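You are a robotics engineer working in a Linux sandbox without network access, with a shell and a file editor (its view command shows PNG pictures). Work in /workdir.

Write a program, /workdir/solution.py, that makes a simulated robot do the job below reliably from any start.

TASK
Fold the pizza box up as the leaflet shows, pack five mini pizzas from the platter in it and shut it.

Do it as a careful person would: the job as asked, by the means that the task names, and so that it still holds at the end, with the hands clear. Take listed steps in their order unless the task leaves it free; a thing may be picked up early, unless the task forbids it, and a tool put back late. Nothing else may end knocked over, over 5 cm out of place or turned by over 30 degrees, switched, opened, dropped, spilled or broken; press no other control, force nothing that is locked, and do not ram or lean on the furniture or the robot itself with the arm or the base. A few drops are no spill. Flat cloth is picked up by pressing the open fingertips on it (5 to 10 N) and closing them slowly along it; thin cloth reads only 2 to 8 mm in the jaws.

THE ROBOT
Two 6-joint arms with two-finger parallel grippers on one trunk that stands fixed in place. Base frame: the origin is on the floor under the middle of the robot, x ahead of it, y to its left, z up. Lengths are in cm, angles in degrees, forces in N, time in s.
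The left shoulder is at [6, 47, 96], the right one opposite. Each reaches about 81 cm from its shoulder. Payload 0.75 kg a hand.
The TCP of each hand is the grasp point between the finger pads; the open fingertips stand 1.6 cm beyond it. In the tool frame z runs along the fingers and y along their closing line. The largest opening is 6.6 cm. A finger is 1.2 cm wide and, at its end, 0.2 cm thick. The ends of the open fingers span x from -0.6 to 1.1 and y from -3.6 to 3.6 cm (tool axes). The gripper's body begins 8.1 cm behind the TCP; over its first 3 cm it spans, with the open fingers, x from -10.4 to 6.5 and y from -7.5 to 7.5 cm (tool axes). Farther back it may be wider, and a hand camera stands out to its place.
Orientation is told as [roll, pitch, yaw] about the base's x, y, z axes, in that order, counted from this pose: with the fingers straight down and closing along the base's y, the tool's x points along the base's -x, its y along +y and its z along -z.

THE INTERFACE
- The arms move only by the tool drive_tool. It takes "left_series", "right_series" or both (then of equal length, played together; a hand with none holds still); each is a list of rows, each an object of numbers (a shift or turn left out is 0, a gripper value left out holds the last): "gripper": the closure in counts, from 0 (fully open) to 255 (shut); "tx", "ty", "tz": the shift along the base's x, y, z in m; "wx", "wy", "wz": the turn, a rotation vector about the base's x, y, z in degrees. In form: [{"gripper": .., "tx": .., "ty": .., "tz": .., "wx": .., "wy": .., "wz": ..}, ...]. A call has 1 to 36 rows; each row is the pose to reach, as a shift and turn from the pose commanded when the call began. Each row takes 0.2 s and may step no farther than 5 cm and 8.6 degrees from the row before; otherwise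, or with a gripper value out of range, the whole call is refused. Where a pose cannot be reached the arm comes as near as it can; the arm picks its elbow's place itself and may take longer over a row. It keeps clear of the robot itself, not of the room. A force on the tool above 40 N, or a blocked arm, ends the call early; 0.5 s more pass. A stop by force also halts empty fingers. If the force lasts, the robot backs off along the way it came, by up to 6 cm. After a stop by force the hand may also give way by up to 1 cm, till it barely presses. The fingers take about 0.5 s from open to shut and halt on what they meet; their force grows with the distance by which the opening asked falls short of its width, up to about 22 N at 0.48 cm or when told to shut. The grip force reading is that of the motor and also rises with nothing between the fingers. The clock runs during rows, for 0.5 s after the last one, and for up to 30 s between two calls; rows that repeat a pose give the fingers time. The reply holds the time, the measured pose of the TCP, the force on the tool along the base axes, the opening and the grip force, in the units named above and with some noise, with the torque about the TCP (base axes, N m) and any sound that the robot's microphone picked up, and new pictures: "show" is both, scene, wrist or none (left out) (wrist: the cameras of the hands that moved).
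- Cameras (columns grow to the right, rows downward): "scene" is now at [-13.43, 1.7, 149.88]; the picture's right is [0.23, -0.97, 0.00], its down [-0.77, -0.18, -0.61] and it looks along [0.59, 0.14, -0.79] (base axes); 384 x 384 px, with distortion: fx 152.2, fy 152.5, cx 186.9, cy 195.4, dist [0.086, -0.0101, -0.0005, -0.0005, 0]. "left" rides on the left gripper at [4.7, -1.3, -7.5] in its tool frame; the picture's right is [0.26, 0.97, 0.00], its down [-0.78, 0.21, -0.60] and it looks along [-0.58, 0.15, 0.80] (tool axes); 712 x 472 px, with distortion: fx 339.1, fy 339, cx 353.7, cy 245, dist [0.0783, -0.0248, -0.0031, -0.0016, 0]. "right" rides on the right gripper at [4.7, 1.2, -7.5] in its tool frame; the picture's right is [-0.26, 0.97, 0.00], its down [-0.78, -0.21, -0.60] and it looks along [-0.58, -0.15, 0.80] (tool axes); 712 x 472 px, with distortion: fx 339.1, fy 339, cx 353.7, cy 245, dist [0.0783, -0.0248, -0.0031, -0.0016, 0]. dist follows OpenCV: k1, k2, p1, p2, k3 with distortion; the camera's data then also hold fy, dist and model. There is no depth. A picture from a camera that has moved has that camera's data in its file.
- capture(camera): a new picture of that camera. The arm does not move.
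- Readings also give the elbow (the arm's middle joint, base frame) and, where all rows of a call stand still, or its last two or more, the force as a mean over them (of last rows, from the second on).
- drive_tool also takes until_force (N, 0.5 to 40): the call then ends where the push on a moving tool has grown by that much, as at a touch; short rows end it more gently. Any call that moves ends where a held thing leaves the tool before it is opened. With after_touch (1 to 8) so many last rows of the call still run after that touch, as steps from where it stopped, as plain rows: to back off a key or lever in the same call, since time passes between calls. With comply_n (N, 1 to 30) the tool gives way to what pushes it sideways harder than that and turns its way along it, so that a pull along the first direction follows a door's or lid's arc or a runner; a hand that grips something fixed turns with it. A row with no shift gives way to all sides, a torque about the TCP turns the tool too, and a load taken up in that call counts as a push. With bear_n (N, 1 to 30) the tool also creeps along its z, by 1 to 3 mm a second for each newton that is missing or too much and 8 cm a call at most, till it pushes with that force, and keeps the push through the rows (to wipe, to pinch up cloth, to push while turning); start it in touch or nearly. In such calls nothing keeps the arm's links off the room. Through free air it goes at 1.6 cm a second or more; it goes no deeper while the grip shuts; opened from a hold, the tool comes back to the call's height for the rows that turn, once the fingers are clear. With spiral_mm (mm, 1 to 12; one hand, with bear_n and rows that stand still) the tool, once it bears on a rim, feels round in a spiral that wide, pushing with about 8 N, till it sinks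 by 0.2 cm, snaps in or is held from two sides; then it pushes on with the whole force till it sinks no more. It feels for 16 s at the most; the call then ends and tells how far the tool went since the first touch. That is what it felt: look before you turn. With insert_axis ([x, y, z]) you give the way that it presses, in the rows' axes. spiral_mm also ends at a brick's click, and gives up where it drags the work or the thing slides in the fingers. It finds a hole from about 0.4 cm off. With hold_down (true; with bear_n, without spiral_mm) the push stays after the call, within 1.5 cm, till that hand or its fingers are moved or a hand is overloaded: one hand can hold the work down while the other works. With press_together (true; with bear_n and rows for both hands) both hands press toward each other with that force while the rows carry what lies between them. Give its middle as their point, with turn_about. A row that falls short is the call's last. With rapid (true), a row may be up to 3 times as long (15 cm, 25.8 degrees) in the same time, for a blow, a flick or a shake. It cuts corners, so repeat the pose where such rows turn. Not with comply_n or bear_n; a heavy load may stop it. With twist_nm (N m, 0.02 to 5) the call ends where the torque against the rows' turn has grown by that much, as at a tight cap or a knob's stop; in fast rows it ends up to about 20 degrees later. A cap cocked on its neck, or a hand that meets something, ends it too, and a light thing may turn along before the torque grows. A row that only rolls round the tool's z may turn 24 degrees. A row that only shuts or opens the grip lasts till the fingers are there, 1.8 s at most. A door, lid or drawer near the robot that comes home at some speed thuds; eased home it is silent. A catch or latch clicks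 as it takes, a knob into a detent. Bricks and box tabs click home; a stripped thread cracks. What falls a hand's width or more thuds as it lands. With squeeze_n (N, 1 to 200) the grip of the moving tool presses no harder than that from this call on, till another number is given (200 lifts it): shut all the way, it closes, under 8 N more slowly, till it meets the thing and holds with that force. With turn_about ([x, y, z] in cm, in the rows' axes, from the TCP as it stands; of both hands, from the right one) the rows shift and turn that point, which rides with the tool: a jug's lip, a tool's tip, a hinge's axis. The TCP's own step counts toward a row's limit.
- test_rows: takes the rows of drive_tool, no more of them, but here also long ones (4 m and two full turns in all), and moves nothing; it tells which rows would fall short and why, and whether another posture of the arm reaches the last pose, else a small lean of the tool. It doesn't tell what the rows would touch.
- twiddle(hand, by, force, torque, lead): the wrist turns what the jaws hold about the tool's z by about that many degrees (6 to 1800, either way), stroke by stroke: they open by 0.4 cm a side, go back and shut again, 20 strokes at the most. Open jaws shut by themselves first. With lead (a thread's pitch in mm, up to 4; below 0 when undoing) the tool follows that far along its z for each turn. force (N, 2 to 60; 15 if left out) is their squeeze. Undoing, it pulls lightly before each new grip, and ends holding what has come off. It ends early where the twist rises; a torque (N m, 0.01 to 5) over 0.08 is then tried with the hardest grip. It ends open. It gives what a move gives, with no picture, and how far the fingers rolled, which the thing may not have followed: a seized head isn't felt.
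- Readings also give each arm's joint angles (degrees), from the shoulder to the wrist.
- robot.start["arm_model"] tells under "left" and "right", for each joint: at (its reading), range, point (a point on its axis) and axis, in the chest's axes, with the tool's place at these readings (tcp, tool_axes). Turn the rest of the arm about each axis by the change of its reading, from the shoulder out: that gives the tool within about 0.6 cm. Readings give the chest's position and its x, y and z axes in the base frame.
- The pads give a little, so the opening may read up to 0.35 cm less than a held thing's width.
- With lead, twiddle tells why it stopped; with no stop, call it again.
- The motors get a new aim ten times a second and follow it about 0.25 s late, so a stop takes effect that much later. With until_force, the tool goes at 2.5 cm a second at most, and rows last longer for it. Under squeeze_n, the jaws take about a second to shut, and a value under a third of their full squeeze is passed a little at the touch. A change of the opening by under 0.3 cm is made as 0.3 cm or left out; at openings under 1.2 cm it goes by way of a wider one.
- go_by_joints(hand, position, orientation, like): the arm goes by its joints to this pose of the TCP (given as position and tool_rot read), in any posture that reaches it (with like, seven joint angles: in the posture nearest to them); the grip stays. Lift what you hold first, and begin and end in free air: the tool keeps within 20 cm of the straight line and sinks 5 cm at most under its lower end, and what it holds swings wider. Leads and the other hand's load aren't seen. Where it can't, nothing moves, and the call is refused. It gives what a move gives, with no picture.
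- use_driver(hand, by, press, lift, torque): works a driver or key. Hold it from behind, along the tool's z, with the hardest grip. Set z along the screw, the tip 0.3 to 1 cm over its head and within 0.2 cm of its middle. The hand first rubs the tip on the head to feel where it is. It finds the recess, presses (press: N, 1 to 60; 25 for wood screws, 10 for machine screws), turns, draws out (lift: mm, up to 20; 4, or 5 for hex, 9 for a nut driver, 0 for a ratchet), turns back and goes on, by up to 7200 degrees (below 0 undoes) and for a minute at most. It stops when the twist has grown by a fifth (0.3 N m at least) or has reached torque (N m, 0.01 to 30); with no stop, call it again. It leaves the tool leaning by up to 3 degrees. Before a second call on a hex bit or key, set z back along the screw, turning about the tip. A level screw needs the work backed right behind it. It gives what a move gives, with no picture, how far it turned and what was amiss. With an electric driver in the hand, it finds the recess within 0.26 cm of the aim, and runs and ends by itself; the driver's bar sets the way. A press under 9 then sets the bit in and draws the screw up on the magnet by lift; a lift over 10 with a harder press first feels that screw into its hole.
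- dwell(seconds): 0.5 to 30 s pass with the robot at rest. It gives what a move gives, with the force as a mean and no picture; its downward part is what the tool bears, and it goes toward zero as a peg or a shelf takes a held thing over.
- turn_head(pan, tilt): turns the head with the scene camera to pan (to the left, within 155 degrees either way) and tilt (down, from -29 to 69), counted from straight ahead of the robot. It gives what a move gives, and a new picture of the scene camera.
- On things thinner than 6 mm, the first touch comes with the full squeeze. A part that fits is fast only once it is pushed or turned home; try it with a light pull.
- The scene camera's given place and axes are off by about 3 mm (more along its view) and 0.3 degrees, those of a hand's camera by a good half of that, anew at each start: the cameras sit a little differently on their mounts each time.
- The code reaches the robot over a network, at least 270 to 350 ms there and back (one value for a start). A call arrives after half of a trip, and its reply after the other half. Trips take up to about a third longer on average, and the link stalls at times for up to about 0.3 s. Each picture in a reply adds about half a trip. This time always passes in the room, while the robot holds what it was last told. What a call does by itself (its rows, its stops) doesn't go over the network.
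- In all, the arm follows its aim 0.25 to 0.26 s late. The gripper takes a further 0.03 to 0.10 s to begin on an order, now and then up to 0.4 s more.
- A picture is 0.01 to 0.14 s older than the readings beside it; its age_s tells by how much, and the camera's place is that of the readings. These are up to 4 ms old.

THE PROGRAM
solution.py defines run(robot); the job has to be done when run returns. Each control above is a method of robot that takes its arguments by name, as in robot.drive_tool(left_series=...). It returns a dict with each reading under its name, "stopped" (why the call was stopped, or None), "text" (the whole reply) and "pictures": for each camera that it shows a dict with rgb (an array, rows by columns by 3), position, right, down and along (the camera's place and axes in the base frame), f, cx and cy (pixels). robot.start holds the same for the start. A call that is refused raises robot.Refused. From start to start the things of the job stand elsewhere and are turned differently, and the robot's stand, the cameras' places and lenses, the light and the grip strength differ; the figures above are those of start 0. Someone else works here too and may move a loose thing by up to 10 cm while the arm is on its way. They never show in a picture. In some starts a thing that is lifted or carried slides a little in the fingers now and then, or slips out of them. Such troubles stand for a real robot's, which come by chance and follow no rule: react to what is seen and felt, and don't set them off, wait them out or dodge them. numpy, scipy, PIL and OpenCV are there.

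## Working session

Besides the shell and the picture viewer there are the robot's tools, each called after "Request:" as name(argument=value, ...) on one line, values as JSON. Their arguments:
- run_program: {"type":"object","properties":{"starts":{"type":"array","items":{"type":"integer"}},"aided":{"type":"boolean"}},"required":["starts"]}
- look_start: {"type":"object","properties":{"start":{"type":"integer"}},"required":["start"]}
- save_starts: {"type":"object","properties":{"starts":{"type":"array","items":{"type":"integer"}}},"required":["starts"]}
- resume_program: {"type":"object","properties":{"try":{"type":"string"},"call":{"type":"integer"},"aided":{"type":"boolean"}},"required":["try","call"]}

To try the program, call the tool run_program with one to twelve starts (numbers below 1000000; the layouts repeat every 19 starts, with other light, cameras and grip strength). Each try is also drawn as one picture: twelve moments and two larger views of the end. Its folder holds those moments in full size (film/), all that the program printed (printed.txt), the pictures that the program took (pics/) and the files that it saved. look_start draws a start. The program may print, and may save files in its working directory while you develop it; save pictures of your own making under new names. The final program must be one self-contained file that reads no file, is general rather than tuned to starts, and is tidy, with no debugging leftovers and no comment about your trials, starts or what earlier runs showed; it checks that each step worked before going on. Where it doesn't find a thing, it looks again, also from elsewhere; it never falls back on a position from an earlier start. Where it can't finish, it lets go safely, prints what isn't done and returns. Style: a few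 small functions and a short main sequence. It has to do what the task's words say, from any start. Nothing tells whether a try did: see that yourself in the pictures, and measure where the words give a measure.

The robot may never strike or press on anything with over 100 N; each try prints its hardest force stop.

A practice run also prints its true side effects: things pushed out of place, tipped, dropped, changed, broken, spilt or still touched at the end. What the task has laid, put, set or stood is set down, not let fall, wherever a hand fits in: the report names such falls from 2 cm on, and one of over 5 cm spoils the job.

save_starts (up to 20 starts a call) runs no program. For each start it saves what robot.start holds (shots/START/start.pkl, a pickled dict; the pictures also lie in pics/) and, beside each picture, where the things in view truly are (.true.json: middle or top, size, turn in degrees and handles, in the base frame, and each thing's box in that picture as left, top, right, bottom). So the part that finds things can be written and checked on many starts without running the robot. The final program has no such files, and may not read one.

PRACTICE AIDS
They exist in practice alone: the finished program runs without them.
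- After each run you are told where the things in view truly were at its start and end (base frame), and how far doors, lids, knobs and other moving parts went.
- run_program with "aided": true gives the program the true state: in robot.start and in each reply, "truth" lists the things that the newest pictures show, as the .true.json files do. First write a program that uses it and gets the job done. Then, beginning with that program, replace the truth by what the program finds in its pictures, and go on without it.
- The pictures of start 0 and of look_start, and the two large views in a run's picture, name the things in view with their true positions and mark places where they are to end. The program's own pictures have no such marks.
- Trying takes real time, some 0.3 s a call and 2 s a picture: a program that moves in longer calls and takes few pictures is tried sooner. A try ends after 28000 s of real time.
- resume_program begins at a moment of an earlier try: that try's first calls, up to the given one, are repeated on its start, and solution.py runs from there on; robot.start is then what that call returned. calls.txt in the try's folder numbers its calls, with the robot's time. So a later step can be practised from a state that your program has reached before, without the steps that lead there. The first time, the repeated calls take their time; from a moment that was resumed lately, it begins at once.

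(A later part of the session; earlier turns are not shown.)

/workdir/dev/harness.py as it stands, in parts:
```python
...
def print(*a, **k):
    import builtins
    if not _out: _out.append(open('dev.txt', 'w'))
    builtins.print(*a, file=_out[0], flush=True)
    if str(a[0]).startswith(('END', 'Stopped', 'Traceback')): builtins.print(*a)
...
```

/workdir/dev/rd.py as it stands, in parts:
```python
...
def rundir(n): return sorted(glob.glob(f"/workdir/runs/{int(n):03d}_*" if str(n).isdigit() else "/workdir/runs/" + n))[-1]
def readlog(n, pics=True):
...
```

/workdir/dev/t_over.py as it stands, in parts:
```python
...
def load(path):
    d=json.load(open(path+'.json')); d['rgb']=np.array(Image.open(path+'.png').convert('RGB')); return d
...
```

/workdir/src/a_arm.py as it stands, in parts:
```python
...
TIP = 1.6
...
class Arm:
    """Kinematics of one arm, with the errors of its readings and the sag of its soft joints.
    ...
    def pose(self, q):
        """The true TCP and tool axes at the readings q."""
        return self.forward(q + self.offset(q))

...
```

Request:
run_program(starts=[0,19,38,57], aided=true)

```text
start 0: the program crashed; ended at 84 s after 33 calls; force stops 1, the hardest at 40 N; side effects: none; picture: runs/072_start0/film.png
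truly, at the start (base frame, cm): pizza box middle [33.7, 33.1, 74.1], turned 31.0 degrees; mini pizza middle [48.1, -9.5, 76.0], turned 75.0 degrees; pizza box inside top [33.7, 33.3, 74.3], turned 31.0 degrees; mini pizza middle [45.1, 5.5, 76.0], turned -135.0 degrees; mini pizza middle [51.1, -0.5, 76.0], turned 5.0 degrees; mini pizza middle [42.1, -3.4, 76.0], turned -65.0 degrees; mini pizza middle [57.1, -6.6, 76.0], turned 145.0 degrees; pizza box front wall middle [40.2, 22.3, 74.1], turned to -0.0 degrees (shut 90.0, open 0.0); pizza box wall top middle [41.6, 20.0, 74.1], turned to 0.0 degrees (shut 90.0, open 0.0); pizza box inner wall middle [43.0, 17.7, 74.1], turned to 0.0 degrees (shut 90.0, open 0.0); pizza box left front ear middle [30.0, 16.0, 74.1], turned to -0.0 degrees (shut 90.0, open 0.0); pizza box left side middle [23.4, 26.9, 74.1], turned to 0.0 degrees (shut 90.0, open 0.0); pizza box right front ear middle [50.6, 28.4, 74.1], turned to -0.0 degrees (shut 90.0, open 0.0); pizza box right side middle [44.1, 39.3, 74.1], turned to 0.0 degrees (shut 90.0, open 0.0); pizza box back wall middle [27.3, 43.9, 74.1], turned to -0.0 degrees (shut 90.0, open 0.0); platter middle [48.1, -3.5, 74.6], turned -135.0 degrees
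truly, at the end (base frame, cm): pizza box middle [33.8, 33.1, 74.2], turned 31.0 degrees; mini pizza middle [48.7, -10.0, 76.0], turned 75.0 degrees; pizza box inside top [33.7, 33.2, 74.3], turned 31.0 degrees; mini pizza middle [45.5, 5.0, 76.0], turned -135.0 degrees; mini pizza middle [51.5, -1.0, 76.0], turned 5.0 degrees; mini pizza middle [42.6, -3.9, 76.0], turned -65.0 degrees; mini pizza middle [57.6, -7.0, 76.0], turned 145.0 degrees; pizza box back wall middle [27.3, 43.9, 74.1], turned to -0.0 degrees (shut 90.0, open 0.0); pizza box left side middle [23.4, 26.9, 74.2], turned to 0.0 degrees (shut 90.0, open 0.0); pizza box lid middle [21.1, 54.2, 74.1], turned to 0.0 degrees (shut 90.0, open 0.0); pizza box right back ear middle [37.6, 50.0, 74.2], turned to 0.0 degrees (shut 90.0, open 0.0); pizza box right lid wing middle [30.4, 60.2, 74.1], turned to 0.0 degrees (shut 90.0, open 0.0); pizza box right side middle [44.1, 39.3, 74.2], turned to 0.0 degrees (shut 90.0, open 0.0); pizza box front wall middle [40.3, 22.3, 74.2], turned to 0.0 degrees (shut 90.0, open 0.0); pizza box left front ear middle [30.0, 16.0, 74.2], turned to 0.0 degrees (shut 90.0, open 0.0); pizza box wall top middle [41.7, 20.0, 74.2], turned to 0.1 degrees (shut 90.0, open 0.0)
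truly, parts that move: pizza box front wall turns from 90 (shut) to 0 (open) degrees: -0 at the start, -0 to -0 on the way, 0 at the end; pizza box wall top turns from 90 (shut) to 0 (open) degrees: 0 at the start, 0 to 0.1 on the way, 0.1 at the end; pizza box inner wall turns from 90 (shut) to 0 (open) degrees: 0 at the start, 0 to 0 on the way, -0 at the end; pizza box left front ear turns from 90 (shut) to 0 (open) degrees: -0 at the start, -0 to -0 on the way, 0 at the end; pizza box left side turns from 90 (shut) to 0 (open) degrees: 0 at the start, 0 to 0 on the way, 0 at the end; pizza box right front ear turns from 90 (shut) to 0 (open) degrees: -0 at the start, -0 to -0 on the way, 0 at the end; pizza box right side turns from 90 (shut) to 0 (open) degrees: 0 at the start, 0 to 0 on the way, 0 at the end; pizza box back wall turns from 90 (shut) to 0 (open) degrees: -0 at the start, -0 to -0 on the way, -0 at the end
                                                                                                ~~~~^^^^^^^
  File "solution.py", line 1447, in lay_out
    goal = free_place(bench.search(180, 60), bench.box) or make_room(bench)
                                                           ~~~~~~~~~^^^^^^^
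  File "solution.py", line 1415, in make_room
    platter_aside(bench, goal)
    ~~~~~~~~~~~~~^^^^^^^^^^^^^
  File "solution.py", line 1408, in platter_aside
    bench.insist('push the platter aside', lambda: not crowds(goal.but((-1.5, 1.5)), bench.platter), push, bench.find_platter, at_home=False)
    ~~~~~~~~~~~~^^^^^^^^^^^^^^^^^^^^^^^^^^^^^^^^^^^^^^^^^^^^^^^^^^^^^^^^^^^^^^^^^^^^^^^^^^^^^^^^^^^^^^^^^^^^^^^^^^^^^^^^^^^^^^^^^^^^^^^^^^^^^
  File "solution.py", line 1279, in insist
    self.recover()
    ~~~~~~~~~~~~^^
  File "solution.py", line 1264, in recover
    self.look(self.left, MIDDLE / 2, 24)
    ~~~~~~~~~^^^^^^^^^^^^^^^^^^^^^^^^^^^
  File "solution.py", line 1823, in look
    finally: last['clock'] = last['rep'].get('clock', 0); show(self, caller()); save(self)
                                                                                ~~~~^^^^^^
  File "solution.py", line 1809, in save
    def save(bench): pickle.dump(state(bench), open('st_%03d.pkl' % (base + log.n - 1), 'wb'))
                     ~~~~~~~~~~~^^^^^^^^^^^^^^^^^^^^^^^^^^^^^^^^^^^^^^^^^^^^^^^^^^^^^^^^^^^^^^
_pickle.PicklingError: Can't pickle <class '<run_path>.Platter'>: import of module '<run_path>' failed

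Traceback (most recent call last):
  File "solution.py", line 1855, in run
    r = log.capture(camera='scene'); b, a = truth()
  File "solution.py", line 1775, in call
    self.put(name, kw, rep); return rep
    ~~~~~~~~^^^^^^^^^^^^^^^
  File "solution.py", line 1797, in put
    last['rep'] = rep; put0(name, kw, rep)
                       ~~~~^^^^^^^^^^^^^^^
  File "solution.py", line 1768, in put
    pickle.dump(dict(n=self.n, name=name, kw=kw, rep=rep, note=self.note, real=time.time() - self.t0), self.f); self.f.flush(); self.note = {}; self.n += 1
    ~~~~~~~~~~~^^^^^^^^^^^^^^^^^^^^^^^^^^^^^^^^^^^^^^^^^^^^^^^^^^^^^^^^^^^^^^^^^^^^^^^^^^^^^^^^^^^^^^^^^^^^^^^
_pickle.PicklingError: Can't pickle <class '<run_path>.Platter'>: import of module '<run_path>' failed

start 19: the program crashed; ended at 93 s after 32 calls; force stops 0; side effects: pizza board was pushed out of place; picture: runs/072_start19/film.png
truly, at the start (base frame, cm): pizza box middle [33.7, 33.1, 74.1], turned 31.0 degrees; mini pizza middle [48.1, -9.5, 76.0], turned 75.0 degrees; pizza box inside top [33.7, 33.3, 74.3], turned 31.0 degrees; mini pizza middle [45.1, 5.5, 76.0], turned -135.0 degrees; mini pizza middle [51.1, -0.5, 76.0], turned 5.0 degrees; mini pizza middle [42.1, -3.4, 76.0], turned -65.0 degrees; mini pizza middle [57.1, -6.6, 76.0], turned 145.0 degrees; pizza box front wall middle [40.2, 22.3, 74.1], turned to -0.0 degrees (shut 90.0, open 0.0); pizza box wall top middle [41.6, 20.0, 74.1], turned to 0.0 degrees (shut 90.0, open 0.0); pizza box inner wall middle [43.0, 17.7, 74.1], turned to 0.0 degrees (shut 90.0, open 0.0); pizza box left front ear middle [30.0, 16.0, 74.1], turned to -0.0 degrees (shut 90.0, open 0.0); pizza box left side middle [23.4, 26.9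, 74.1], turned to 0.0 degrees (shut 90.0, open 0.0); pizza box right front ear middle [50.6, 28.4, 74.1], turned to -0.0 degrees (shut 90.0, open 0.0); pizza box right side middle [44.1, 39.3, 74.1], turned to 0.0 degrees (shut 90.0, open 0.0); platter middle [48.1, -3.5, 74.6], turned -135.0 degrees; pizza box back wall middle [27.3, 43.9, 74.1], turned to -0.0 degrees (shut 90.0, open 0.0)
truly, at the end (base frame, cm): pizza box middle [38.9, 22.4, 74.2], turned 29.0 degrees; mini pizza middle [63.0, -24.1, 76.0], turned 75.0 degrees; pizza box inside top [38.8, 22.6, 74.3], turned 29.0 degrees; mini pizza middle [59.8, -9.1, 76.0], turned -135.0 degrees; mini pizza middle [65.8, -15.1, 76.0], turned 5.0 degrees; mini pizza middle [56.9, -18.1, 76.0], turned -65.0 degrees; mini pizza middle [71.9, -21.1, 76.0], turned 145.0 degrees; pizza box back wall middle [32.8, 33.5, 74.1], turned to -0.0 degrees (shut 90.0, open 0.0); pizza box left side middle [28.3, 16.6, 74.2], turned to 0.0 degrees (shut 90.0, open 0.0); pizza box left back ear middle [22.3, 27.6, 74.2], turned to 0.1 degrees (shut 90.0, open 0.0); pizza box right side middle [49.4, 28.2, 74.2], turned to 0.0 degrees (shut 90.0, open 0.0); pizza box right back ear middle [43.4, 39.2, 74.2], turned to 0.0 degrees (shut 90.0, open 0.0); pizza box front wall middle [44.9, 11.4, 74.2], turned to 0.0 degrees (shut 90.0, open 0.0); pizza box lid middle [27.0, 44.0, 74.1], turned to 0.0 degrees (shut 90.0, open 0.0); pizza box left front ear middle [34.4, 5.5, 74.2], turned to 0.0 degrees (shut 90.0, open 0.0); pizza box wall top middle [46.2, 9.0, 74.2], turned to 0.1 degrees (shut 90.0, open 0.0)
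truly, parts that move: pizza box front wall turns from 90 (shut) to 0 (open) degrees: -0 at the start, -0 to -0 on the way, 0 at the end; pizza box wall top turns from 90 (shut) to 0 (open) degrees: 0 at the start, 0 to 0.1 on the way, 0.1 at the end; pizza box inner wall turns from 90 (shut) to 0 (open) degrees: 0 at the start, 0 to 0 on the way, -0 at the end; pizza box left front ear turns from 90 (shut) to 0 (open) degrees: -0 at the start, -0 to -0 on the way, 0 at the end; pizza box left side turns from 90 (shut) to 0 (open) degrees: 0 at the start, 0 to 0 on the way, 0 at the end; pizza box right front ear turns from 90 (shut) to 0 (open) degrees: -0 at the start, -0 to -0 on the way, 0 at the end; pizza box right side turns from 90 (shut) to 0 (open) degrees: 0 at the start, 0 to 0 on the way, 0 at the end; pizza box back wall turns from 90 (shut) to 0 (open) degrees: -0 at the start, -0 to -0 on the way, -0 at the end
4)
    ~~~~~~~~~~~~~~^^^^^^^^^^^^^^^^^^^^^^^^^
  File "solution.py", line 1256, in move_box
    self.insist('slide the box into place', lambda: self.at_home(distance, angle), lambda _: self.nudge_home(angle), tries=16, at_home=False)
    ~~~~~~~~~~~^^^^^^^^^^^^^^^^^^^^^^^^^^^^^^^^^^^^^^^^^^^^^^^^^^^^^^^^^^^^^^^^^^^^^^^^^^^^^^^^^^^^^^^^^^^^^^^^^^^^^^^^^^^^^^^^^^^^^^^^^^^^^^
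  File "solution.py", line 1287, in insist
    action(attempt)
    ~~~~~~^^^^^^^^^
  File "solution.py", line 1256, in <lambda>
    self.insist('slide the box into place', lambda: self.at_home(distance, angle), lambda _: self.nudge_home(angle), tries=16, at_home=False)
                                                                                             ~~~~~~~~~~~~~~~^^^^^^^
  File "solution.py", line 1251, in nudge_home
    self.slide(shift)
    ~~~~~~~~~~^^^^^^^
  File "solution.py", line 1222, in slide
    self.look(arm, spot, 22)
    ~~~~~~~~~^^^^^^^^^^^^^^^
  File "solution.py", line 1823, in look
    finally: last['clock'] = last['rep'].get('clock', 0); show(self, caller()); save(self)
                                                                                ~~~~^^^^^^
  File "solution.py", line 1809, in save
    def save(bench): pickle.dump(state(bench), open('st_%03d.pkl' % (base + log.n - 1), 'wb'))
                     ~~~~~~~~~~~^^^^^^^^^^^^^^^^^^^^^^^^^^^^^^^^^^^^^^^^^^^^^^^^^^^^^^^^^^^^^^
_pickle.PicklingError: Can't pickle <class '<run_path>.Platter'>: import of module '<run_path>' failed

Traceback (most recent call last):
  File "solution.py", line 1855, in run
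    r = log.capture(camera='scene'); b, a = truth()
  File "solution.py", line 1775, in call
    self.put(name, kw, rep); return rep
    ~~~~~~~~^^^^^^^^^^^^^^^
  File "solution.py", line 1797, in put
    last['rep'] = rep; put0(name, kw, rep)
                       ~~~~^^^^^^^^^^^^^^^
  File "solution.py", line 1768, in put
    pickle.dump(dict(n=self.n, name=name, kw=kw, rep=rep, note=self.note, real=time.time() - self.t0), self.f); self.f.flush(); self.note = {}; self.n += 1
    ~~~~~~~~~~~^^^^^^^^^^^^^^^^^^^^^^^^^^^^^^^^^^^^^^^^^^^^^^^^^^^^^^^^^^^^^^^^^^^^^^^^^^^^^^^^^^^^^^^^^^^^^^^
_pickle.PicklingError: Can't pickle <class '<run_path>.Platter'>: import of module '<run_path>' failed

start 38: the program crashed; ended at 85 s after 33 calls; force stops 1, the hardest at 40 N; side effects: none; picture: runs/072_start38/film.png
truly, at the start (base frame, cm): pizza box middle [33.7, 33.1, 74.1], turned 31.0 degrees; mini pizza middle [48.1, -9.5, 76.0], turned 75.0 degrees; pizza box inside top [33.7, 33.3, 74.3], turned 31.0 degrees; mini pizza middle [45.1, 5.5, 76.0], turned -135.0 degrees; mini pizza middle [51.1, -0.5, 76.0], turned 5.0 degrees; mini pizza middle [42.1, -3.4, 76.0], turned -65.0 degrees; mini pizza middle [57.1, -6.6, 76.0], turned 145.0 degrees; pizza box front wall middle [40.2, 22.3, 74.1], turned to -0.0 degrees (shut 90.0, open 0.0); platter middle [48.1, -3.5, 74.6], turned -135.0 degrees; pizza box wall top middle [41.6, 20.0, 74.1], turned to 0.0 degrees (shut 90.0, open 0.0); pizza box left front ear middle [30.0, 16.0, 74.1], turned to -0.0 degrees (shut 90.0, open 0.0); pizza box inner wall middle [43.0, 17.7, 74.1], turned to 0.0 degrees (shut 90.0, open 0.0); pizza box left side middle [23.4, 26.9, 74.1], turned to 0.0 degrees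 (shut 90.0, open 0.0); pizza box right front ear middle [50.6, 28.4, 74.1], turned to -0.0 degrees (shut 90.0, open 0.0); pizza box right side middle [44.1, 39.3, 74.1], turned to 0.0 degrees (shut 90.0, open 0.0); pizza box back wall middle [27.3, 43.9, 74.1], turned to -0.0 degrees (shut 90.0, open 0.0)
truly, at the end (base frame, cm): pizza box middle [33.8, 33.1, 74.2], turned 31.0 degrees; mini pizza middle [48.1, -9.5, 76.0], turned 75.0 degrees; pizza box inside top [33.7, 33.2, 74.3], turned 31.0 degrees; mini pizza middle [45.1, 5.5, 76.0], turned -135.0 degrees; mini pizza middle [51.1, -0.5, 76.0], turned 5.0 degrees; mini pizza middle [42.1, -3.4, 76.0], turned -65.0 degrees; mini pizza middle [57.1, -6.6, 76.0], turned 145.0 degrees; pizza box back wall middle [27.3, 43.9, 74.2], turned to -0.0 degrees (shut 90.0, open 0.0); pizza box lid middle [21.1, 54.2, 74.1], turned to 0.0 degrees (shut 90.0, open 0.0); pizza box left side middle [23.4, 26.9, 74.2], turned to 0.0 degrees (shut 90.0, open 0.0); pizza box right back ear middle [37.6, 50.0, 74.2], turned to -0.0 degrees (shut 90.0, open 0.0); pizza box right lid wing middle [30.4, 60.2, 74.1], turned to 0.0 degrees (shut 90.0, open 0.0); pizza box right side middle [44.1, 39.3, 74.2], turned to 0.0 degrees (shut 90.0, open 0.0); pizza box front wall middle [40.3, 22.3, 74.2], turned to -0.0 degrees (shut 90.0, open 0.0); pizza box left front ear middle [30.0, 16.0, 74.2], turned to 0.0 degrees (shut 90.0, open 0.0); pizza box wall top middle [41.7, 20.0, 74.2], turned to 0.1 degrees (shut 90.0, open 0.0)
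truly, parts that move: pizza box front wall turns from 90 (shut) to 0 (open) degrees: -0 at the start, -0 to -0 on the way, -0 at the end; pizza box wall top turns from 90 (shut) to 0 (open) degrees: 0 at the start, 0 to 0.1 on the way, 0.1 at the end; pizza box left front ear turns from 90 (shut) to 0 (open) degrees: -0 at the start, -0 to -0 on the way, 0 at the end; pizza box inner wall turns from 90 (shut) to 0 (open) degrees: 0 at the start, 0 to 0 on the way, -0 at the end; pizza box left side turns from 90 (shut) to 0 (open) degrees: 0 at the start, 0 to 0 on the way, 0 at the end; pizza box right front ear turns from 90 (shut) to 0 (open) degrees: -0 at the start, -0 to -0 on the way, 0 at the end; pizza box right side turns from 90 (shut) to 0 (open) degrees: 0 at the start, 0 to 0 on the way, 0 at the end; pizza box back wall turns from 90 (shut) to 0 (open) degrees: -0 at the start, -0 to -0 on the way, -0 at the end
                                                                                                ~~~~^^^^^^^
  File "solution.py", line 1447, in lay_out
    goal = free_place(bench.search(180, 60), bench.box) or make_room(bench)
                                                           ~~~~~~~~~^^^^^^^
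  File "solution.py", line 1415, in make_room
    platter_aside(bench, goal)
    ~~~~~~~~~~~~~^^^^^^^^^^^^^
  File "solution.py", line 1408, in platter_aside
    bench.insist('push the platter aside', lambda: not crowds(goal.but((-1.5, 1.5)), bench.platter), push, bench.find_platter, at_home=False)
    ~~~~~~~~~~~~^^^^^^^^^^^^^^^^^^^^^^^^^^^^^^^^^^^^^^^^^^^^^^^^^^^^^^^^^^^^^^^^^^^^^^^^^^^^^^^^^^^^^^^^^^^^^^^^^^^^^^^^^^^^^^^^^^^^^^^^^^^^^
  File "solution.py", line 1279, in insist
    self.recover()
    ~~~~~~~~~~~~^^
  File "solution.py", line 1264, in recover
    self.look(self.left, MIDDLE / 2, 24)
    ~~~~~~~~~^^^^^^^^^^^^^^^^^^^^^^^^^^^
  File "solution.py", line 1823, in look
    finally: last['clock'] = last['rep'].get('clock', 0); show(self, caller()); save(self)
                                                                                ~~~~^^^^^^
  File "solution.py", line 1809, in save
    def save(bench): pickle.dump(state(bench), open('st_%03d.pkl' % (base + log.n - 1), 'wb'))
                     ~~~~~~~~~~~^^^^^^^^^^^^^^^^^^^^^^^^^^^^^^^^^^^^^^^^^^^^^^^^^^^^^^^^^^^^^^
_pickle.PicklingError: Can't pickle <class '<run_path>.Platter'>: import of module '<run_path>' failed

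Traceback (most recent call last):
  File "solution.py", line 1855, in run
    r = log.capture(camera='scene'); b, a = truth()
  File "solution.py", line 1775, in call
    self.put(name, kw, rep); return rep
    ~~~~~~~~^^^^^^^^^^^^^^^
  File "solution.py", line 1797, in put
    last['rep'] = rep; put0(name, kw, rep)
                       ~~~~^^^^^^^^^^^^^^^
  File "solution.py", line 1768, in put
    pickle.dump(dict(n=self.n, name=name, kw=kw, rep=rep, note=self.note, real=time.time() - self.t0), self.f); self.f.flush(); self.note = {}; self.n += 1
    ~~~~~~~~~~~^^^^^^^^^^^^^^^^^^^^^^^^^^^^^^^^^^^^^^^^^^^^^^^^^^^^^^^^^^^^^^^^^^^^^^^^^^^^^^^^^^^^^^^^^^^^^^^
_pickle.PicklingError: Can't pickle <class '<run_path>.Platter'>: import of module '<run_path>' failed

start 57: the program crashed; ended at 84 s after 33 calls; force stops 1, the hardest at 51 N; side effects: none; picture: runs/072_start57/film.png
truly, at the start (base frame, cm): pizza box middle [33.7, 33.1, 74.1], turned 31.0 degrees; mini pizza middle [48.1, -9.5, 76.0], turned 75.0 degrees; pizza box inside top [33.7, 33.3, 74.3], turned 31.0 degrees; mini pizza middle [45.1, 5.5, 76.0], turned -135.0 degrees; mini pizza middle [51.1, -0.5, 76.0], turned 5.0 degrees; mini pizza middle [42.1, -3.4, 76.0], turned -65.0 degrees; mini pizza middle [57.1, -6.6, 76.0], turned 145.0 degrees; pizza box front wall middle [40.2, 22.3, 74.1], turned to -0.0 degrees (shut 90.0, open 0.0); pizza box wall top middle [41.6, 20.0, 74.1], turned to 0.0 degrees (shut 90.0, open 0.0); pizza box inner wall middle [43.0, 17.7, 74.1], turned to 0.0 degrees (shut 90.0, open 0.0); pizza box right front ear middle [50.6, 28.4, 74.1], turned to -0.0 degrees (shut 90.0, open 0.0); pizza box left front ear middle [30.0, 16.0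, 74.1], turned to -0.0 degrees (shut 90.0, open 0.0); pizza box right side middle [44.1, 39.3, 74.1], turned to 0.0 degrees (shut 90.0, open 0.0); pizza box left side middle [23.4, 26.9, 74.1], turned to 0.0 degrees (shut 90.0, open 0.0); leaflet middle [58.6, 48.1, 87.3], turned -57.0 degrees; platter middle [48.1, -3.5, 74.6], turned -135.0 degrees
truly, at the end (base frame, cm): pizza box middle [33.7, 33.1, 74.2], turned 31.0 degrees; mini pizza middle [48.1, -9.5, 76.0], turned 75.0 degrees; pizza box inside top [33.7, 33.3, 74.3], turned 31.0 degrees; mini pizza middle [45.1, 5.5, 76.0], turned -135.0 degrees; mini pizza middle [51.1, -0.5, 76.0], turned 5.0 degrees; mini pizza middle [42.1, -3.4, 76.0], turned -65.0 degrees; mini pizza middle [57.1, -6.6, 76.0], turned 145.0 degrees; pizza box back wall middle [27.3, 43.9, 74.2], turned to -0.0 degrees (shut 90.0, open 0.0); pizza box left side middle [23.4, 26.9, 74.2], turned to -0.0 degrees (shut 90.0, open 0.0); pizza box lid middle [21.0, 54.2, 74.1], turned to 0.0 degrees (shut 90.0, open 0.0); pizza box right back ear middle [37.6, 50.1, 74.2], turned to -0.0 degrees (shut 90.0, open 0.0); pizza box right lid wing middle [30.4, 60.2, 74.1], turned to 0.0 degrees (shut 90.0, open 0.0); pizza box right side middle [44.1, 39.3, 74.2], turned to 0.0 degrees (shut 90.0, open 0.0); pizza box front wall middle [40.2, 22.3, 74.2], turned to -0.0 degrees (shut 90.0, open 0.0); pizza box left front ear middle [30.0, 16.0, 74.2], turned to 0.0 degrees (shut 90.0, open 0.0); pizza box wall top middle [41.6, 20.0, 74.2], turned to 0.1 degrees (shut 90.0, open 0.0)
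truly, parts that move: pizza box front wall turns from 90 (shut) to 0 (open) degrees: -0 at the start, -0 to -0 on the way, -0 at the end; pizza box wall top turns from 90 (shut) to 0 (open) degrees: 0 at the start, 0 to 0.1 on the way, 0.1 at the end; pizza box inner wall turns from 90 (shut) to 0 (open) degrees: 0 at the start, 0 to 0 on the way, -0 at the end; pizza box right front ear turns from 90 (shut) to 0 (open) degrees: -0 at the start, -0 to -0 on the way, 0 at the end; pizza box left front ear turns from 90 (shut) to 0 (open) degrees: -0 at the start, -0 to -0 on the way, 0 at the end; pizza box right side turns from 90 (shut) to 0 (open) degrees: 0 at the start, 0 to 0 on the way, 0 at the end; pizza box left side turns from 90 (shut) to 0 (open) degrees: 0 at the start, 0 to 0 on the way, -0 at the end; pizza box back wall turns from 90 (shut) to 0 (open) degrees: -0 at the start, -0 to -0 on the way, -0 at the end
                                                                                                ~~~~^^^^^^^
  File "solution.py", line 1447, in lay_out
    goal = free_place(bench.search(180, 60), bench.box) or make_room(bench)
                                                           ~~~~~~~~~^^^^^^^
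  File "solution.py", line 1415, in make_room
    platter_aside(bench, goal)
    ~~~~~~~~~~~~~^^^^^^^^^^^^^
  File "solution.py", line 1408, in platter_aside
    bench.insist('push the platter aside', lambda: not crowds(goal.but((-1.5, 1.5)), bench.platter), push, bench.find_platter, at_home=False)
    ~~~~~~~~~~~~^^^^^^^^^^^^^^^^^^^^^^^^^^^^^^^^^^^^^^^^^^^^^^^^^^^^^^^^^^^^^^^^^^^^^^^^^^^^^^^^^^^^^^^^^^^^^^^^^^^^^^^^^^^^^^^^^^^^^^^^^^^^^
  File "solution.py", line 1279, in insist
    self.recover()
    ~~~~~~~~~~~~^^
  File "solution.py", line 1264, in recover
    self.look(self.left, MIDDLE / 2, 24)
    ~~~~~~~~~^^^^^^^^^^^^^^^^^^^^^^^^^^^
  File "solution.py", line 1823, in look
    finally: last['clock'] = last['rep'].get('clock', 0); show(self, caller()); save(self)
                                                                                ~~~~^^^^^^
  File "solution.py", line 1809, in save
    def save(bench): pickle.dump(state(bench), open('st_%03d.pkl' % (base + log.n - 1), 'wb'))
                     ~~~~~~~~~~~^^^^^^^^^^^^^^^^^^^^^^^^^^^^^^^^^^^^^^^^^^^^^^^^^^^^^^^^^^^^^^
_pickle.PicklingError: Can't pickle <class '<run_path>.Platter'>: import of module '<run_path>' failed

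Traceback (most recent call last):
  File "solution.py", line 1855, in run
    r = log.capture(camera='scene'); b, a = truth()
  File "solution.py", line 1775, in call
    self.put(name, kw, rep); return rep
    ~~~~~~~~^^^^^^^^^^^^^^^
  File "solution.py", line 1797, in put
    last['rep'] = rep; put0(name, kw, rep)
                       ~~~~^^^^^^^^^^^^^^^
  File "solution.py", line 1768, in put
    pickle.dump(dict(n=self.n, name=name, kw=kw, rep=rep, note=self.note, real=time.time() - self.t0), self.f); self.f.flush(); self.note = {}; self.n += 1
    ~~~~~~~~~~~^^^^^^^^^^^^^^^^^^^^^^^^^^^^^^^^^^^^^^^^^^^^^^^^^^^^^^^^^^^^^^^^^^^^^^^^^^^^^^^^^^^^^^^^^^^^^^^
_pickle.PicklingError: Can't pickle <class '<run_path>.Platter'>: import of module '<run_path>' failed
```

```bash
cd /workdir; for s in 0 19 38 57; do echo == $s; grep -v "^ *File\|^    \S*[~^]\|^  *[~^]" runs/072_start$s/dev.txt | head -14 | cut -c1-200; done; cat dev/t_calls.py; cat dev/rd.py
```

```text
== 0
== lay_out at #0
#5 0s search (34.5 33.0 30) err 0.80 -0.10 -1.0  | 
    misfit l0.3 l0.9 l0.3 l0.2 l0.3 []
    misfit l0.2 l0.5 l0.2 l0.2 l0.2 []
    misfit l0.2 l0.4 l0.2 l0.2 l0.2 l0.0 [-0.02]
#20 0s calibrated z 73.94 (34.1 32.5 30) err 0.28 -0.57 -1.2  | 
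    left [-0.01  0.18 -0.31  2.41 -0.68  1.17] [ 0.05 -0.04 -0.07] [-0.02 -0.01 -0.    0.    0.07] [1.04 0.95 1.07 1.19]
  #24 stopped in row 4 (left hand): the force on the tool passed its limit at 40 N (the readings are from after the stop); the commanded pose is now the measured one
Trying again to push the platter aside: stopped in row 4 (left hand): the force on the tool passed its limit at 40 N (the readings are from after the stop); the commanded pose is now the measured one
#31 0s search (34.5 33.0 30) err 0.70 -0.10 -1.2  | 
#31 84s recover (34.5 33.0 30) err 0.70 -0.10 -1.2  | 
Traceback (most recent call last):
== 19
== lay_out at #0
#5 0s search (34.0 33.0 33) err 0.30 -0.10 2.0  | 
    misfit l0.2 l0.8 l0.5 l0.3 l0.3 []
    misfit l0.2 l0.3 l0.3 l0.2 l0.3 []
    misfit l0.2 l0.3 l0.3 l0.3 l0.3 l0.1 [-0.12]
#20 0s calibrated z 74.04 (34.0 32.6 30) err 0.20 -0.54 -0.6  | 
    left [-0.01 -0.07 -0.08  2.14 -0.94  1.9 ] [-0.01 -0.15  0.03] [ 0.06 -0.08  0.   -0.    0.07] [0.95 1.16 1.02 1.13]
#30 92s slide (40.4 18.3 30) err 1.54 -4.08 1.4  | 
Traceback (most recent call last):
== 38
== lay_out at #0
#5 0s search (33.5 33.0 30) err -0.20 -0.10 -1.0  | 
    misfit l0.3 l0.4 l0.4 l0.3 l0.2 []
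    misfit l0.3 l0.3 l0.2 l0.2 l0.2 []
    misfit l0.3 l0.3 l0.2 l0.3 l0.2 l0.1 [-0.11]
#20 0s calibrated z 74.04 (33.9 32.6 30) err 0.12 -0.53 -1.4  | 
    left [-0.01  0.02 -0.24  2.48 -0.41  0.84] [0.04 0.2  0.06] [-0.14 -0.05 -0.02  0.02 -0.01] [0.95 1.06 1.03 1.05]
  #24 stopped in row 3 (left hand): the force on the tool passed its limit at 40 N (the readings are from after the stop); the commanded pose is now the measured one
Trying again to push the platter aside: stopped in row 3 (left hand): the force on the tool passed its limit at 40 N (the readings are from after the stop); the commanded pose is now the measured one
#31 0s search (33.5 33.0 33) err -0.30 -0.10 1.6  | 
#31 84s recover (33.5 33.0 33) err -0.30 -0.10 1.6  | 
Traceback (most recent call last):
== 57
== lay_out at #0
#5 0s search (33.5 33.0 30) err -0.20 -0.10 -1.0  | 
    misfit l0.3 l0.6 l0.3 l0.5 l0.6 []
    misfit l0.2 l0.3 l0.1 l0.4 l0.4 []
    misfit l0.2 l0.3 l0.1 l0.4 l0.4 l0.1 [-0.14]
#20 0s calibrated z 74.06 (34.0 32.6 30) err 0.25 -0.54 -1.0  | 
    left [-0.    0.01 -0.29  2.56 -0.4   1.14] [ 0.04 -0.06  0.06] [-0.05 -0.01 -0.    0.02 -0.01] [1.02 1.08 1.06 0.88]
  #24 stopped in row 3 (left hand): the force on the tool passed its limit at 51 N (the readings are from after the stop); the commanded pose is now the measured one
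Trying again to push the platter aside: stopped in row 3 (left hand): the force on the tool passed its limit at 51 N (the readings are from after the stop); the commanded pose is now the measured one
#31 0s search (33.5 33.0 30) err -0.20 -0.10 -1.0  | 
#31 83s recover (33.5 33.0 30) err -0.20 -0.10 -1.0  | 
Traceback (most recent call last):
from newlib import *
L=readlog(sys.argv[1],False); a,b=int(sys.argv[2]),int(sys.argv[3]); keys=sys.argv[4].split(',') if len(sys.argv)>4 else []
import os
base=int(os.environ.get('BASE',0))
sts=sorted(glob.glob(rundir(sys.argv[1])+'/st_*.pkl'))
for e in L[a-base:b-base+1]:
    n=e['n']+base; r=e['rep']
    if 'left_position' not in r: print(n,e['name']); continue
    S=pickle.load(open(([s for s in sts if int(s[-7:-4])<n] or sts)[-1],'rb')); box=Box(*S['boxes'][0]); out=''
    for i,h in enumerate(('left','right')):
        if h+'_series' in e['kw']:
            arm=Arm(h,r); arm.error=S['arms'][i]['error']; p,R=arm.pose(arm.q); w=r[h+'_grip_width']
            tips=[box.local(p+R@np.array([0.3,s*w/2,TIP])) for s in (-1,1)]
            out+='%s %d rows tips %s %s F%s w%.2f/%.0f '%(h[0],len(e['kw'][h+'_series']),tips[0],tips[1],np.round(np.array(r[h+'_ft_force'])@box.axes),w,r[h+'_finger_force'])
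    t=tangles(r); tb=tbox(r)
    print(n,e['name'][:5],out,' '.join('%s %.0f'%(k,t[k]) for k in keys if k in t),'' if tb is None else tb,r['stopped'] or '')
import pickle, cv2, glob, numpy as np
def rundir(n): return sorted(glob.glob(f"/workdir/runs/{int(n):03d}_*" if str(n).isdigit() else "/workdir/runs/" + n))[-1]
def readlog(n, pics=True):
    L = []
    with open(rundir(n) + '/log.pkl', 'rb') as f:
        while True:
            try: e = pickle.load(f)
            except (EOFError, pickle.UnpicklingError): break
            if pics:
                for p in e['rep']['pictures'].values(): p['rgb'] = cv2.imdecode(p['rgb'], 1)
            L.append(e)
    return L
```

View /workdir/runs/072_start57/film.png

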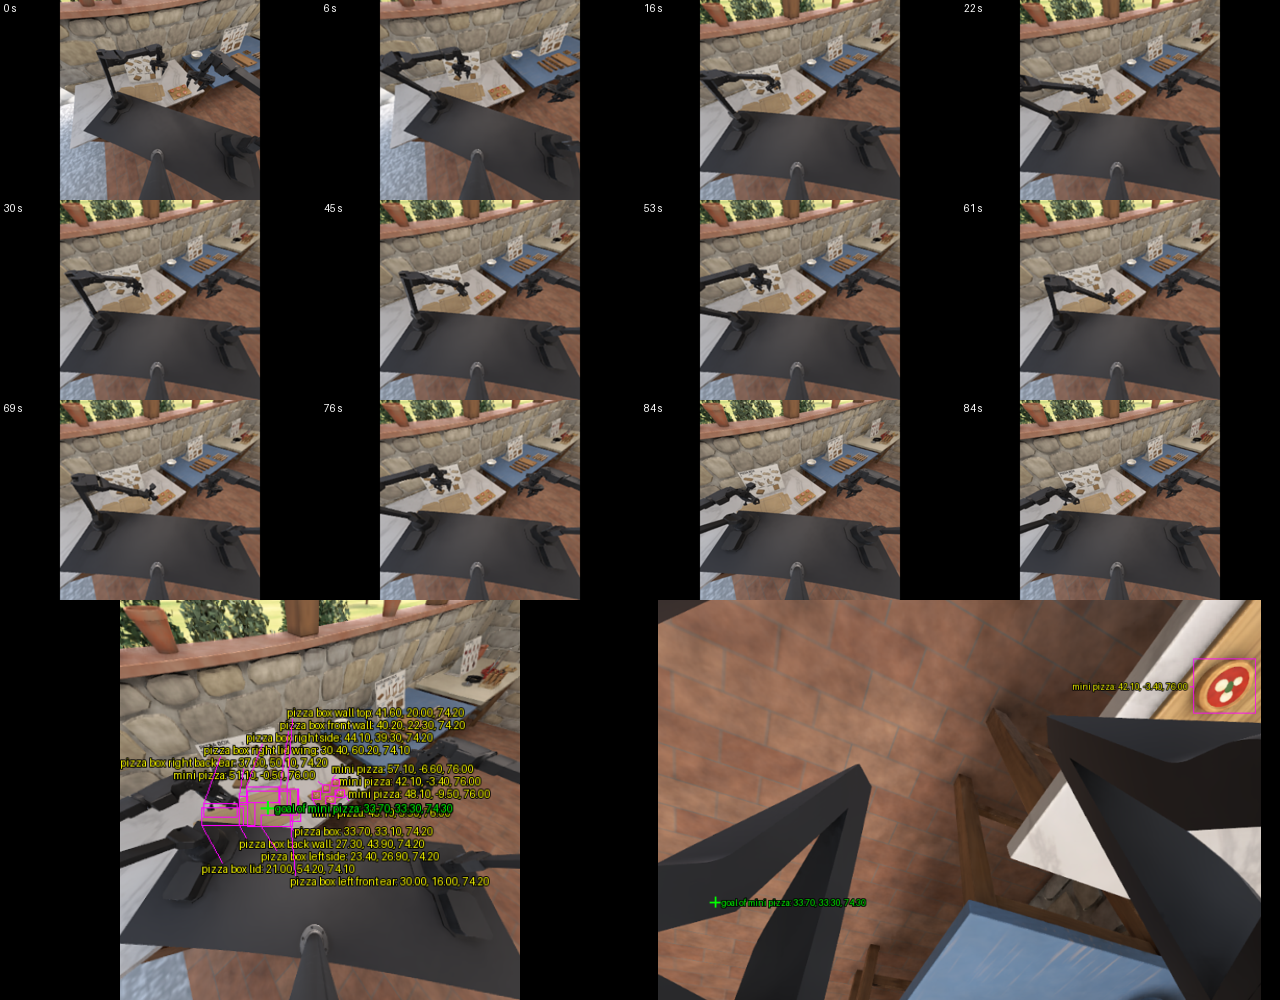

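```bash
cd /workdir/dev; cat > t_p.py <<'E'
from newlib import *
run=sys.argv[1]; a,b=int(sys.argv[2]),int(sys.argv[3])
L=readlog(run,False)
S=pickle.load(open(sorted(glob.glob(rundir(run)+'/st_02*.pkl'))[0],'rb'))
for e in L[a:b+1]:
    r=e['rep']
    if 'left_position' not in r: continue
    arm=Arm('left',r); arm.error=S['arms'][0]['error']; p,R=arm.pose(arm.q); w=r['left_grip_width']
    tips=[p+R@np.array([0.3,s*w/2,TIP]) for s in (-1,1)]
    rows=e['kw'].get('left_series')
    print(e['n'],e['name'],rows and len(rows),'tips',tips[0],tips[1],'F',r['left_ft_force'],'q',r['left_joint angles'],'z',R[:,2],r['stopped'] and r['stopped'][:30], [ (t['centre'],t['yaw']) for t in r.get('truth') or [] if 'platter' in t['name']])
    if rows and e['n']==24: print(np.array([[x['tx'],x['ty'],x['tz']] for x in rows[:8]])*100)
E
for s in 0 19 38 57; do python3 t_p.py 072_start$s 22 25; done; sed -n 150,301p ../src/a_arm.py
```

```text
22 drive_tool 28 tips [36.5   4.41 82.26] [41.17  9.06 82.26] F [-0.9, 1.3, 2.0] q [53.4, 24.8, 0.0, 118.9, -155.7, 14.7, 158.2] z [ 0.54 -0.54 -0.65] None [([48.1, -3.5, 74.6], -135.0)]
23 drive_tool 11 tips [36.6   4.3  74.39] [41.26  8.97 74.41] F [-2.5, 2.7, 4.0] q [53.5, 38.3, 0.0, 116.9, -166.7, 26.0, 170.0] z [ 0.54 -0.54 -0.65] None [([48.1, -3.5, 74.6], -135.0)]
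24 drive_tool 29 tips [37.62  2.87 74.34] [42.31  7.5  74.35] F [2.0, -1.7, -0.2] q [53.4, 39.9, 0.0, 112.8, -166.2, 23.6, 168.9] z [ 0.54 -0.54 -0.64] stopped in row 4 (left hand):  [([48.6, -4.0, 74.6], -135.0)]
[[ 0.99 -0.64 -0.07]
 [ 1.87 -1.48 -0.04]
 [ 2.75 -2.32 -0.  ]
 [ 3.62 -3.15  0.03]
 [ 4.5  -3.99  0.07]
 [ 5.38 -4.82  0.11]
 [ 6.26 -5.66  0.14]
 [ 7.14 -6.48  0.18]]
25 drive_tool 14 tips [37.45  2.9  87.65] [42.16  7.51 87.66] F [-0.8, -1.8, -2.3] q [53.4, 19.4, 0.0, 113.8, -114.5, 7.2, 115.9] z [ 0.53 -0.54 -0.65] None [([48.6, -4.0, 74.6], -135.0)]
22 drive_tool 28 tips [36.18  4.36 82.67] [40.83  9.03 82.65] F [0.1, -0.6, 2.6] q [53.9, 24.3, 0.0, 119.3, -154.5, 15.6, 157.1] z [ 0.54 -0.54 -0.64] None [([48.1, -3.5, 74.6], -135.0)]
23 drive_tool 11 tips [36.08  4.33 74.45] [40.73  9.   74.46] F [-1.8, 3.1, 3.9] q [54.1, 38.2, 0.0, 117.5, -165.8, 26.7, 169.2] z [ 0.54 -0.54 -0.65] None [([48.1, -3.5, 74.6], -135.0)]
24 drive_tool 30 tips [ 51.66 -11.5   82.74] [56.32 -6.85 82.74] F [0.5, -1.8, -3.7] q [50.8, 60.2, 0.0, 47.4, -13.3, 24.1, 12.0] z [ 0.54 -0.54 -0.64] None [([62.9, -18.1, 74.6], -135.0)]
[[ 0.96 -0.61 -0.08]
 [ 1.81 -1.43 -0.05]
 [ 2.66 -2.24 -0.02]
 [ 3.51 -3.05  0.01]
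 [ 4.36 -3.86  0.05]
 [ 5.21 -4.67  0.08]
 [ 6.06 -5.47  0.11]
 [ 6.91 -6.27  0.14]]
25 drive_tool 21 tips [ 29.87  28.66 100.33] [ 29.87  35.25 100.34] F [4.0, -3.1, 0.6] q [32.1, -13.4, 0.0, 112.5, -2.4, 81.9, 30.2] z [ 0.  0. -1.] None []
22 drive_tool 27 tips [35.6   4.02 82.59] [40.25  8.7  82.6 ] F [-1.0, -1.4, 1.7] q [55.1, 24.3, 0.0, 119.7, -151.4, 15.7, 155.5] z [ 0.54 -0.54 -0.64] None [([48.1, -3.5, 74.6], -135.0)]
23 drive_tool 11 tips [35.45  4.25 74.53] [40.11  8.9  74.56] F [-2.4, 2.8, 3.3] q [55.0, 37.7, 0.0, 118.5, -165.0, 26.8, 169.6] z [ 0.54 -0.54 -0.64] None [([48.1, -3.5, 74.6], -135.0)]
24 drive_tool 30 tips [35.89  3.54 74.57] [40.58  8.18 74.55] F [0.2, 0.4, 2.2] q [54.9, 38.4, 0.0, 116.5, -165.0, 25.4, 169.5] z [ 0.54 -0.54 -0.65] stopped in row 3 (left hand):  [([48.1, -3.5, 74.6], -135.0)]
[[ 0.98 -0.63 -0.08]
 [ 1.85 -1.47 -0.05]
 [ 2.72 -2.3  -0.02]
 [ 3.59 -3.14  0.01]
 [ 4.46 -3.97  0.05]
 [ 5.33 -4.8   0.08]
 [ 6.2  -5.63  0.11]
 [ 7.07 -6.45  0.15]]
25 drive_tool 14 tips [35.69  3.78 87.43] [40.39  8.41 87.44] F [-0.3, -2.2, -3.2] q [54.9, 17.4, 0.0, 117.8, -122.4, 8.9, 125.4] z [ 0.54 -0.54 -0.65] None [([48.1, -3.5, 74.6], -135.0)]
22 drive_tool 27 tips [35.5   4.13 82.58] [40.1   8.8  82.56] F [-0.2, -0.9, 1.3] q [55.2, 24.2, 0.0, 120.2, -152.3, 16.2, 156.4] z [ 0.54 -0.54 -0.64] None [([48.1, -3.5, 74.6], -135.0)]
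23 drive_tool 11 tips [35.47  4.26 74.53] [40.1   8.92 74.55] F [-5.1, 5.9, 7.4] q [55.0, 37.7, 0.0, 118.5, -164.6, 26.5, 169.1] z [ 0.54 -0.54 -0.65] None [([48.1, -3.5, 74.6], -135.0)]
24 drive_tool 30 tips [36.02  3.32 74.56] [40.69  7.94 74.54] F [0.2, -2.1, 2.0] q [54.9, 38.5, 0.0, 116.0, -164.9, 24.8, 168.9] z [ 0.53 -0.54 -0.65] stopped in row 3 (left hand):  [([48.1, -3.5, 74.6], -135.0)]
[[ 0.98 -0.63 -0.08]
 [ 1.85 -1.47 -0.05]
 [ 2.72 -2.3  -0.02]
 [ 3.59 -3.14  0.01]
 [ 4.46 -3.97  0.04]
 [ 5.33 -4.8   0.08]
 [ 6.2  -5.63  0.11]
 [ 7.07 -6.45  0.14]]
25 drive_tool 14 tips [35.84  3.43 87.66] [40.53  8.01 87.67] F [0.8, -1.3, -2.6] q [55.0, 17.6, 0.0, 116.9, -118.1, 8.4, 120.6] z [ 0.53 -0.54 -0.65] None [([48.1, -3.5, 74.6], -135.0)]
        _, axes, hinges, places = self.chain(q)
        torque = np.zeros(6)
        for mass, centre, joints in ((0.8, (places[1] + places[2]) / 2, 2), (0.9, places[2] * 0.45 + places[3] * 0.55, 3),
                                     (0.75, places[3] + axes[:, 2] * 8, 6)):
            arm = centre - places
            torque[:joints] += mass * 0.0981 * (hinges[:, 1] * arm[:, 0] - hinges[:, 0] * arm[:, 1])[:joints]
        return torque

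    def offset(self, q):
        """True joint angles less their readings."""
        torque = self.weight(q)
        return self.error[:6] + [0, 0, self.error[12] * (torque[2] - 3.3), 0, self.error[13] * torque[4], 0]

    def pose(self, q):
        """The true TCP and tool axes at the readings q."""
        return self.forward(q + self.offset(q))

    def solve(self, p, axes, near=None):
        """The readings at which the tool truly has this pose."""
        q = self.inverse(p, axes, near)
        if q is None or np.any(q < LIMITS[:, 0]) or np.any(q > LIMITS[:, 1]):
            raise OutOfReach('the %s hand cannot reach %s' % (self.name, np.round(p)))
        return q - self.offset(q)

    def camera(self, picture, q):
        """The true axes and place of the hand camera in a picture taken at the readings q."""
        (p0, axes0), (p1, axes1), (axes, eye) = self.forward(q), self.pose(q), camera_of(picture)
        return axes1 @ rotation(self.error[9:12]) @ axes0.T @ axes, p1 + axes1 @ (axes0.T @ (eye - p0) + self.error[6:9])

    def sag_and_friction(self, q):
        torque = self.weight(q)
        return np.radians([-0.148 * torque * [0, 1, 1, 0, 0, 0],
                           self.way * (np.abs(torque) * [0, 0.112, 0.125, 0, 0, 0] + [0.1, 0, 0, 0.2, 0.19, 0.2])])

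    def lead(self, q):
        """How far the command has to run ahead for the joints to come to rest at q."""
        return (self.sag_and_friction(q) * self.softness).sum(0)

    def strain(self, q, push):
        """The further lead that makes the fingertips push with this force."""
        p, axes, hinges, places = self.chain(q)
        return GIVE * (np.cross(hinges, p + axes[:, 2] * TIP - places) @ push)

    def learn_softness(self):
        """Refit the sag and friction of shoulder and elbow from a free move that has just ended."""
        self.lags.append((self.sag_and_friction(self.goal), self.inverse(*self.command, self.goal) - self.q))
        for j in (1, 2):
            model = np.array([parts[:, j] for parts, _ in self.lags]) / np.radians(0.2)
            found = np.array([lag[j] for _, lag in self.lags]) / np.radians(0.2)
            self.softness[:, j] = np.linalg.solve(model.T @ model + 25 * np.eye(2), model.T @ found + 25)

    def aim(self, q, gap, push):
        """Make q the goal; gives the pose and gap to command for it."""
        strain = self.strain(q, push)
        moved = q + strain - self.goal - self.strain(self.goal, self.push)
        self.way = np.clip(self.way + moved / np.radians(0.12), -1, 1)
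        if push[2] < -9:
            self.way[1:3] = np.sign(strain[1:3])
        self.goal, self.push, self.gap = q, push, gap
        return (*self.forward(q + self.lead(q) + strain), self.gap)

    def line(self, row, poses, step=1.0, turn=5.0):
        """A plan of rows (joints, gap, push) from a row along straight lines through poses (TCP, axes, gap, push)."""
        q, _, push0 = row
        (p0, axes0), plan = self.pose(q), []
        for p, axes, gap, push in poses:
            spin = rotvec(axes @ axes0.T)
            count = max(np.linalg.norm(p - p0) / step, np.linalg.norm(push - push0) / 8, np.degrees(np.linalg.norm(spin)) / turn)
            for s in np.linspace(0, 1, int(count - 0.02) + 2)[1:]:
                before, q = q, self.solve(p0 + (p - p0) * s, rotation(spin * s) @ axes0, q)
                if np.abs(q - before).max() > 0.5:
                    raise OutOfReach('the %s wrist would flip near %s' % (self.name, np.round(p)))
                plan.append((q, gap, push0 + (push - push0) * s))
            p0, axes0, push0 = p, axes, push
        return plan

    def swing(self, q1, gap):
        """A plan of rows that turns all joints evenly to q1, in a low arch."""
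        q0 = self.goal
        poses = [self.forward(q0 + (q1 - q0) * s) for s in np.linspace(0, 1, 11)]
        count = 10 * max(max(np.linalg.norm(a[0] - b[0]) / 2.8, np.degrees(np.linalg.norm(rotvec(a[1] @ b[1].T))) / 6)
                         for a, b in zip(poses, poses[1:]))
        arch = np.array([0, -min(0.006 * count, 0.06), 0, 0, 0, 0])
        return [(q0 + (q1 - q0) * s + arch * np.sin(np.pi * s), gap, NO_PUSH) for s in np.linspace(0, 1, int(count) + 2)[1:]]


class Rig:
    """Sends plans to the robot and keeps track of what each arm was told."""

    def __init__(self, robot):
        self.robot, self.heard = robot, ''
        self.arms = self.left, self.right = Arm('left', robot.start), Arm('right', robot.start)

    def call(self, control, **arguments):
        try:
            reply = control(**arguments)
        except self.robot.Refused as refusal:
            for arm in self.arms:
                arm.halt()
            raise Trouble(refusal) from None
        for arm in self.arms:
            arm.read(reply)
        self.heard += ''.join(line for line in reply['text'].split('\n') if line.startswith('heard'))
        return reply

    def restate(self, arm, like):
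        """Command the arm's pose anew, in full, after the robot has changed it."""
        p, axes = arm.command
        self.call(self.robot.go_by_joints, hand=arm.name, position=p.tolist(), like=np.insert(np.degrees(like), 2, 0).tolist(),
                  orientation=Rotation.from_matrix(axes @ DOWN).as_euler('xyz', degrees=True).tolist())
        arm.adrift = False

    def fly(self, arm, q, gap):
        """Go through free air to the joints q."""
        self.play(arm, arm.swing(q, gap))
        if arm.adrift or np.abs(arm.q - q).max() > 0.35:
            self.restate(arm, q)

    def play(self, arm, plan, **options):
        """Play a plan of one arm; gives the last reply. Card that springs from the fingers is no reason to give up."""
        rows = self.spaced(arm.command, [arm.aim(*row) for row in plan])
        for _ in range(len(rows) // 36 + 8):
            reply = self.call(self.robot.drive_tool, **{arm.name + '_series': [self.row(arm, *row) for row in rows[:36]]}, **options)
            stop = reply['stopped']
            if stop and 'left the tool' not in stop:
                for each in self.arms:
                    each.halt()
                raise Trouble(stop)
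            done = min(int(stop.split('row ')[1].split()[0]) if stop else 36, len(rows))
            arm.command, rows = rows[done - 1][:2], rows[done:]
            arm.adrift |= 'out of reach' in reply['text']
            for each in self.arms if stop else ():
                self.restate(each, each.q)
            if not rows:
                return reply
        raise Trouble('the move kept being stopped')

    @staticmethod
    def spaced(was, rows):
        """The poses to command, with more put in where one row would step too far."""
        spaced = []
        for p, axes, gap in rows:
            shift, spin = p - was[0], rotvec(axes @ was[1].T)
            count = int(max(np.linalg.norm(shift) / 4.8, np.linalg.norm(spin) / 0.145))
            spaced += [(was[0] + shift * s, rotation(spin * s) @ was[1], gap) for s in np.linspace(0, 1, count + 2)[1:]]
            was = p, axes
        return spaced

    @staticmethod
    def row(arm, p, axes, gap):
        values = np.clip(255 * (1 - gap / OPEN), 0, 255), *(p - arm.command[0]) / 100, *np.degrees(rotvec(axes @ arm.command[1].T))
        return dict(zip(('gripper', 'tx', 'ty', 'tz', 'wx', 'wy', 'wz'), map(float, values)))
```

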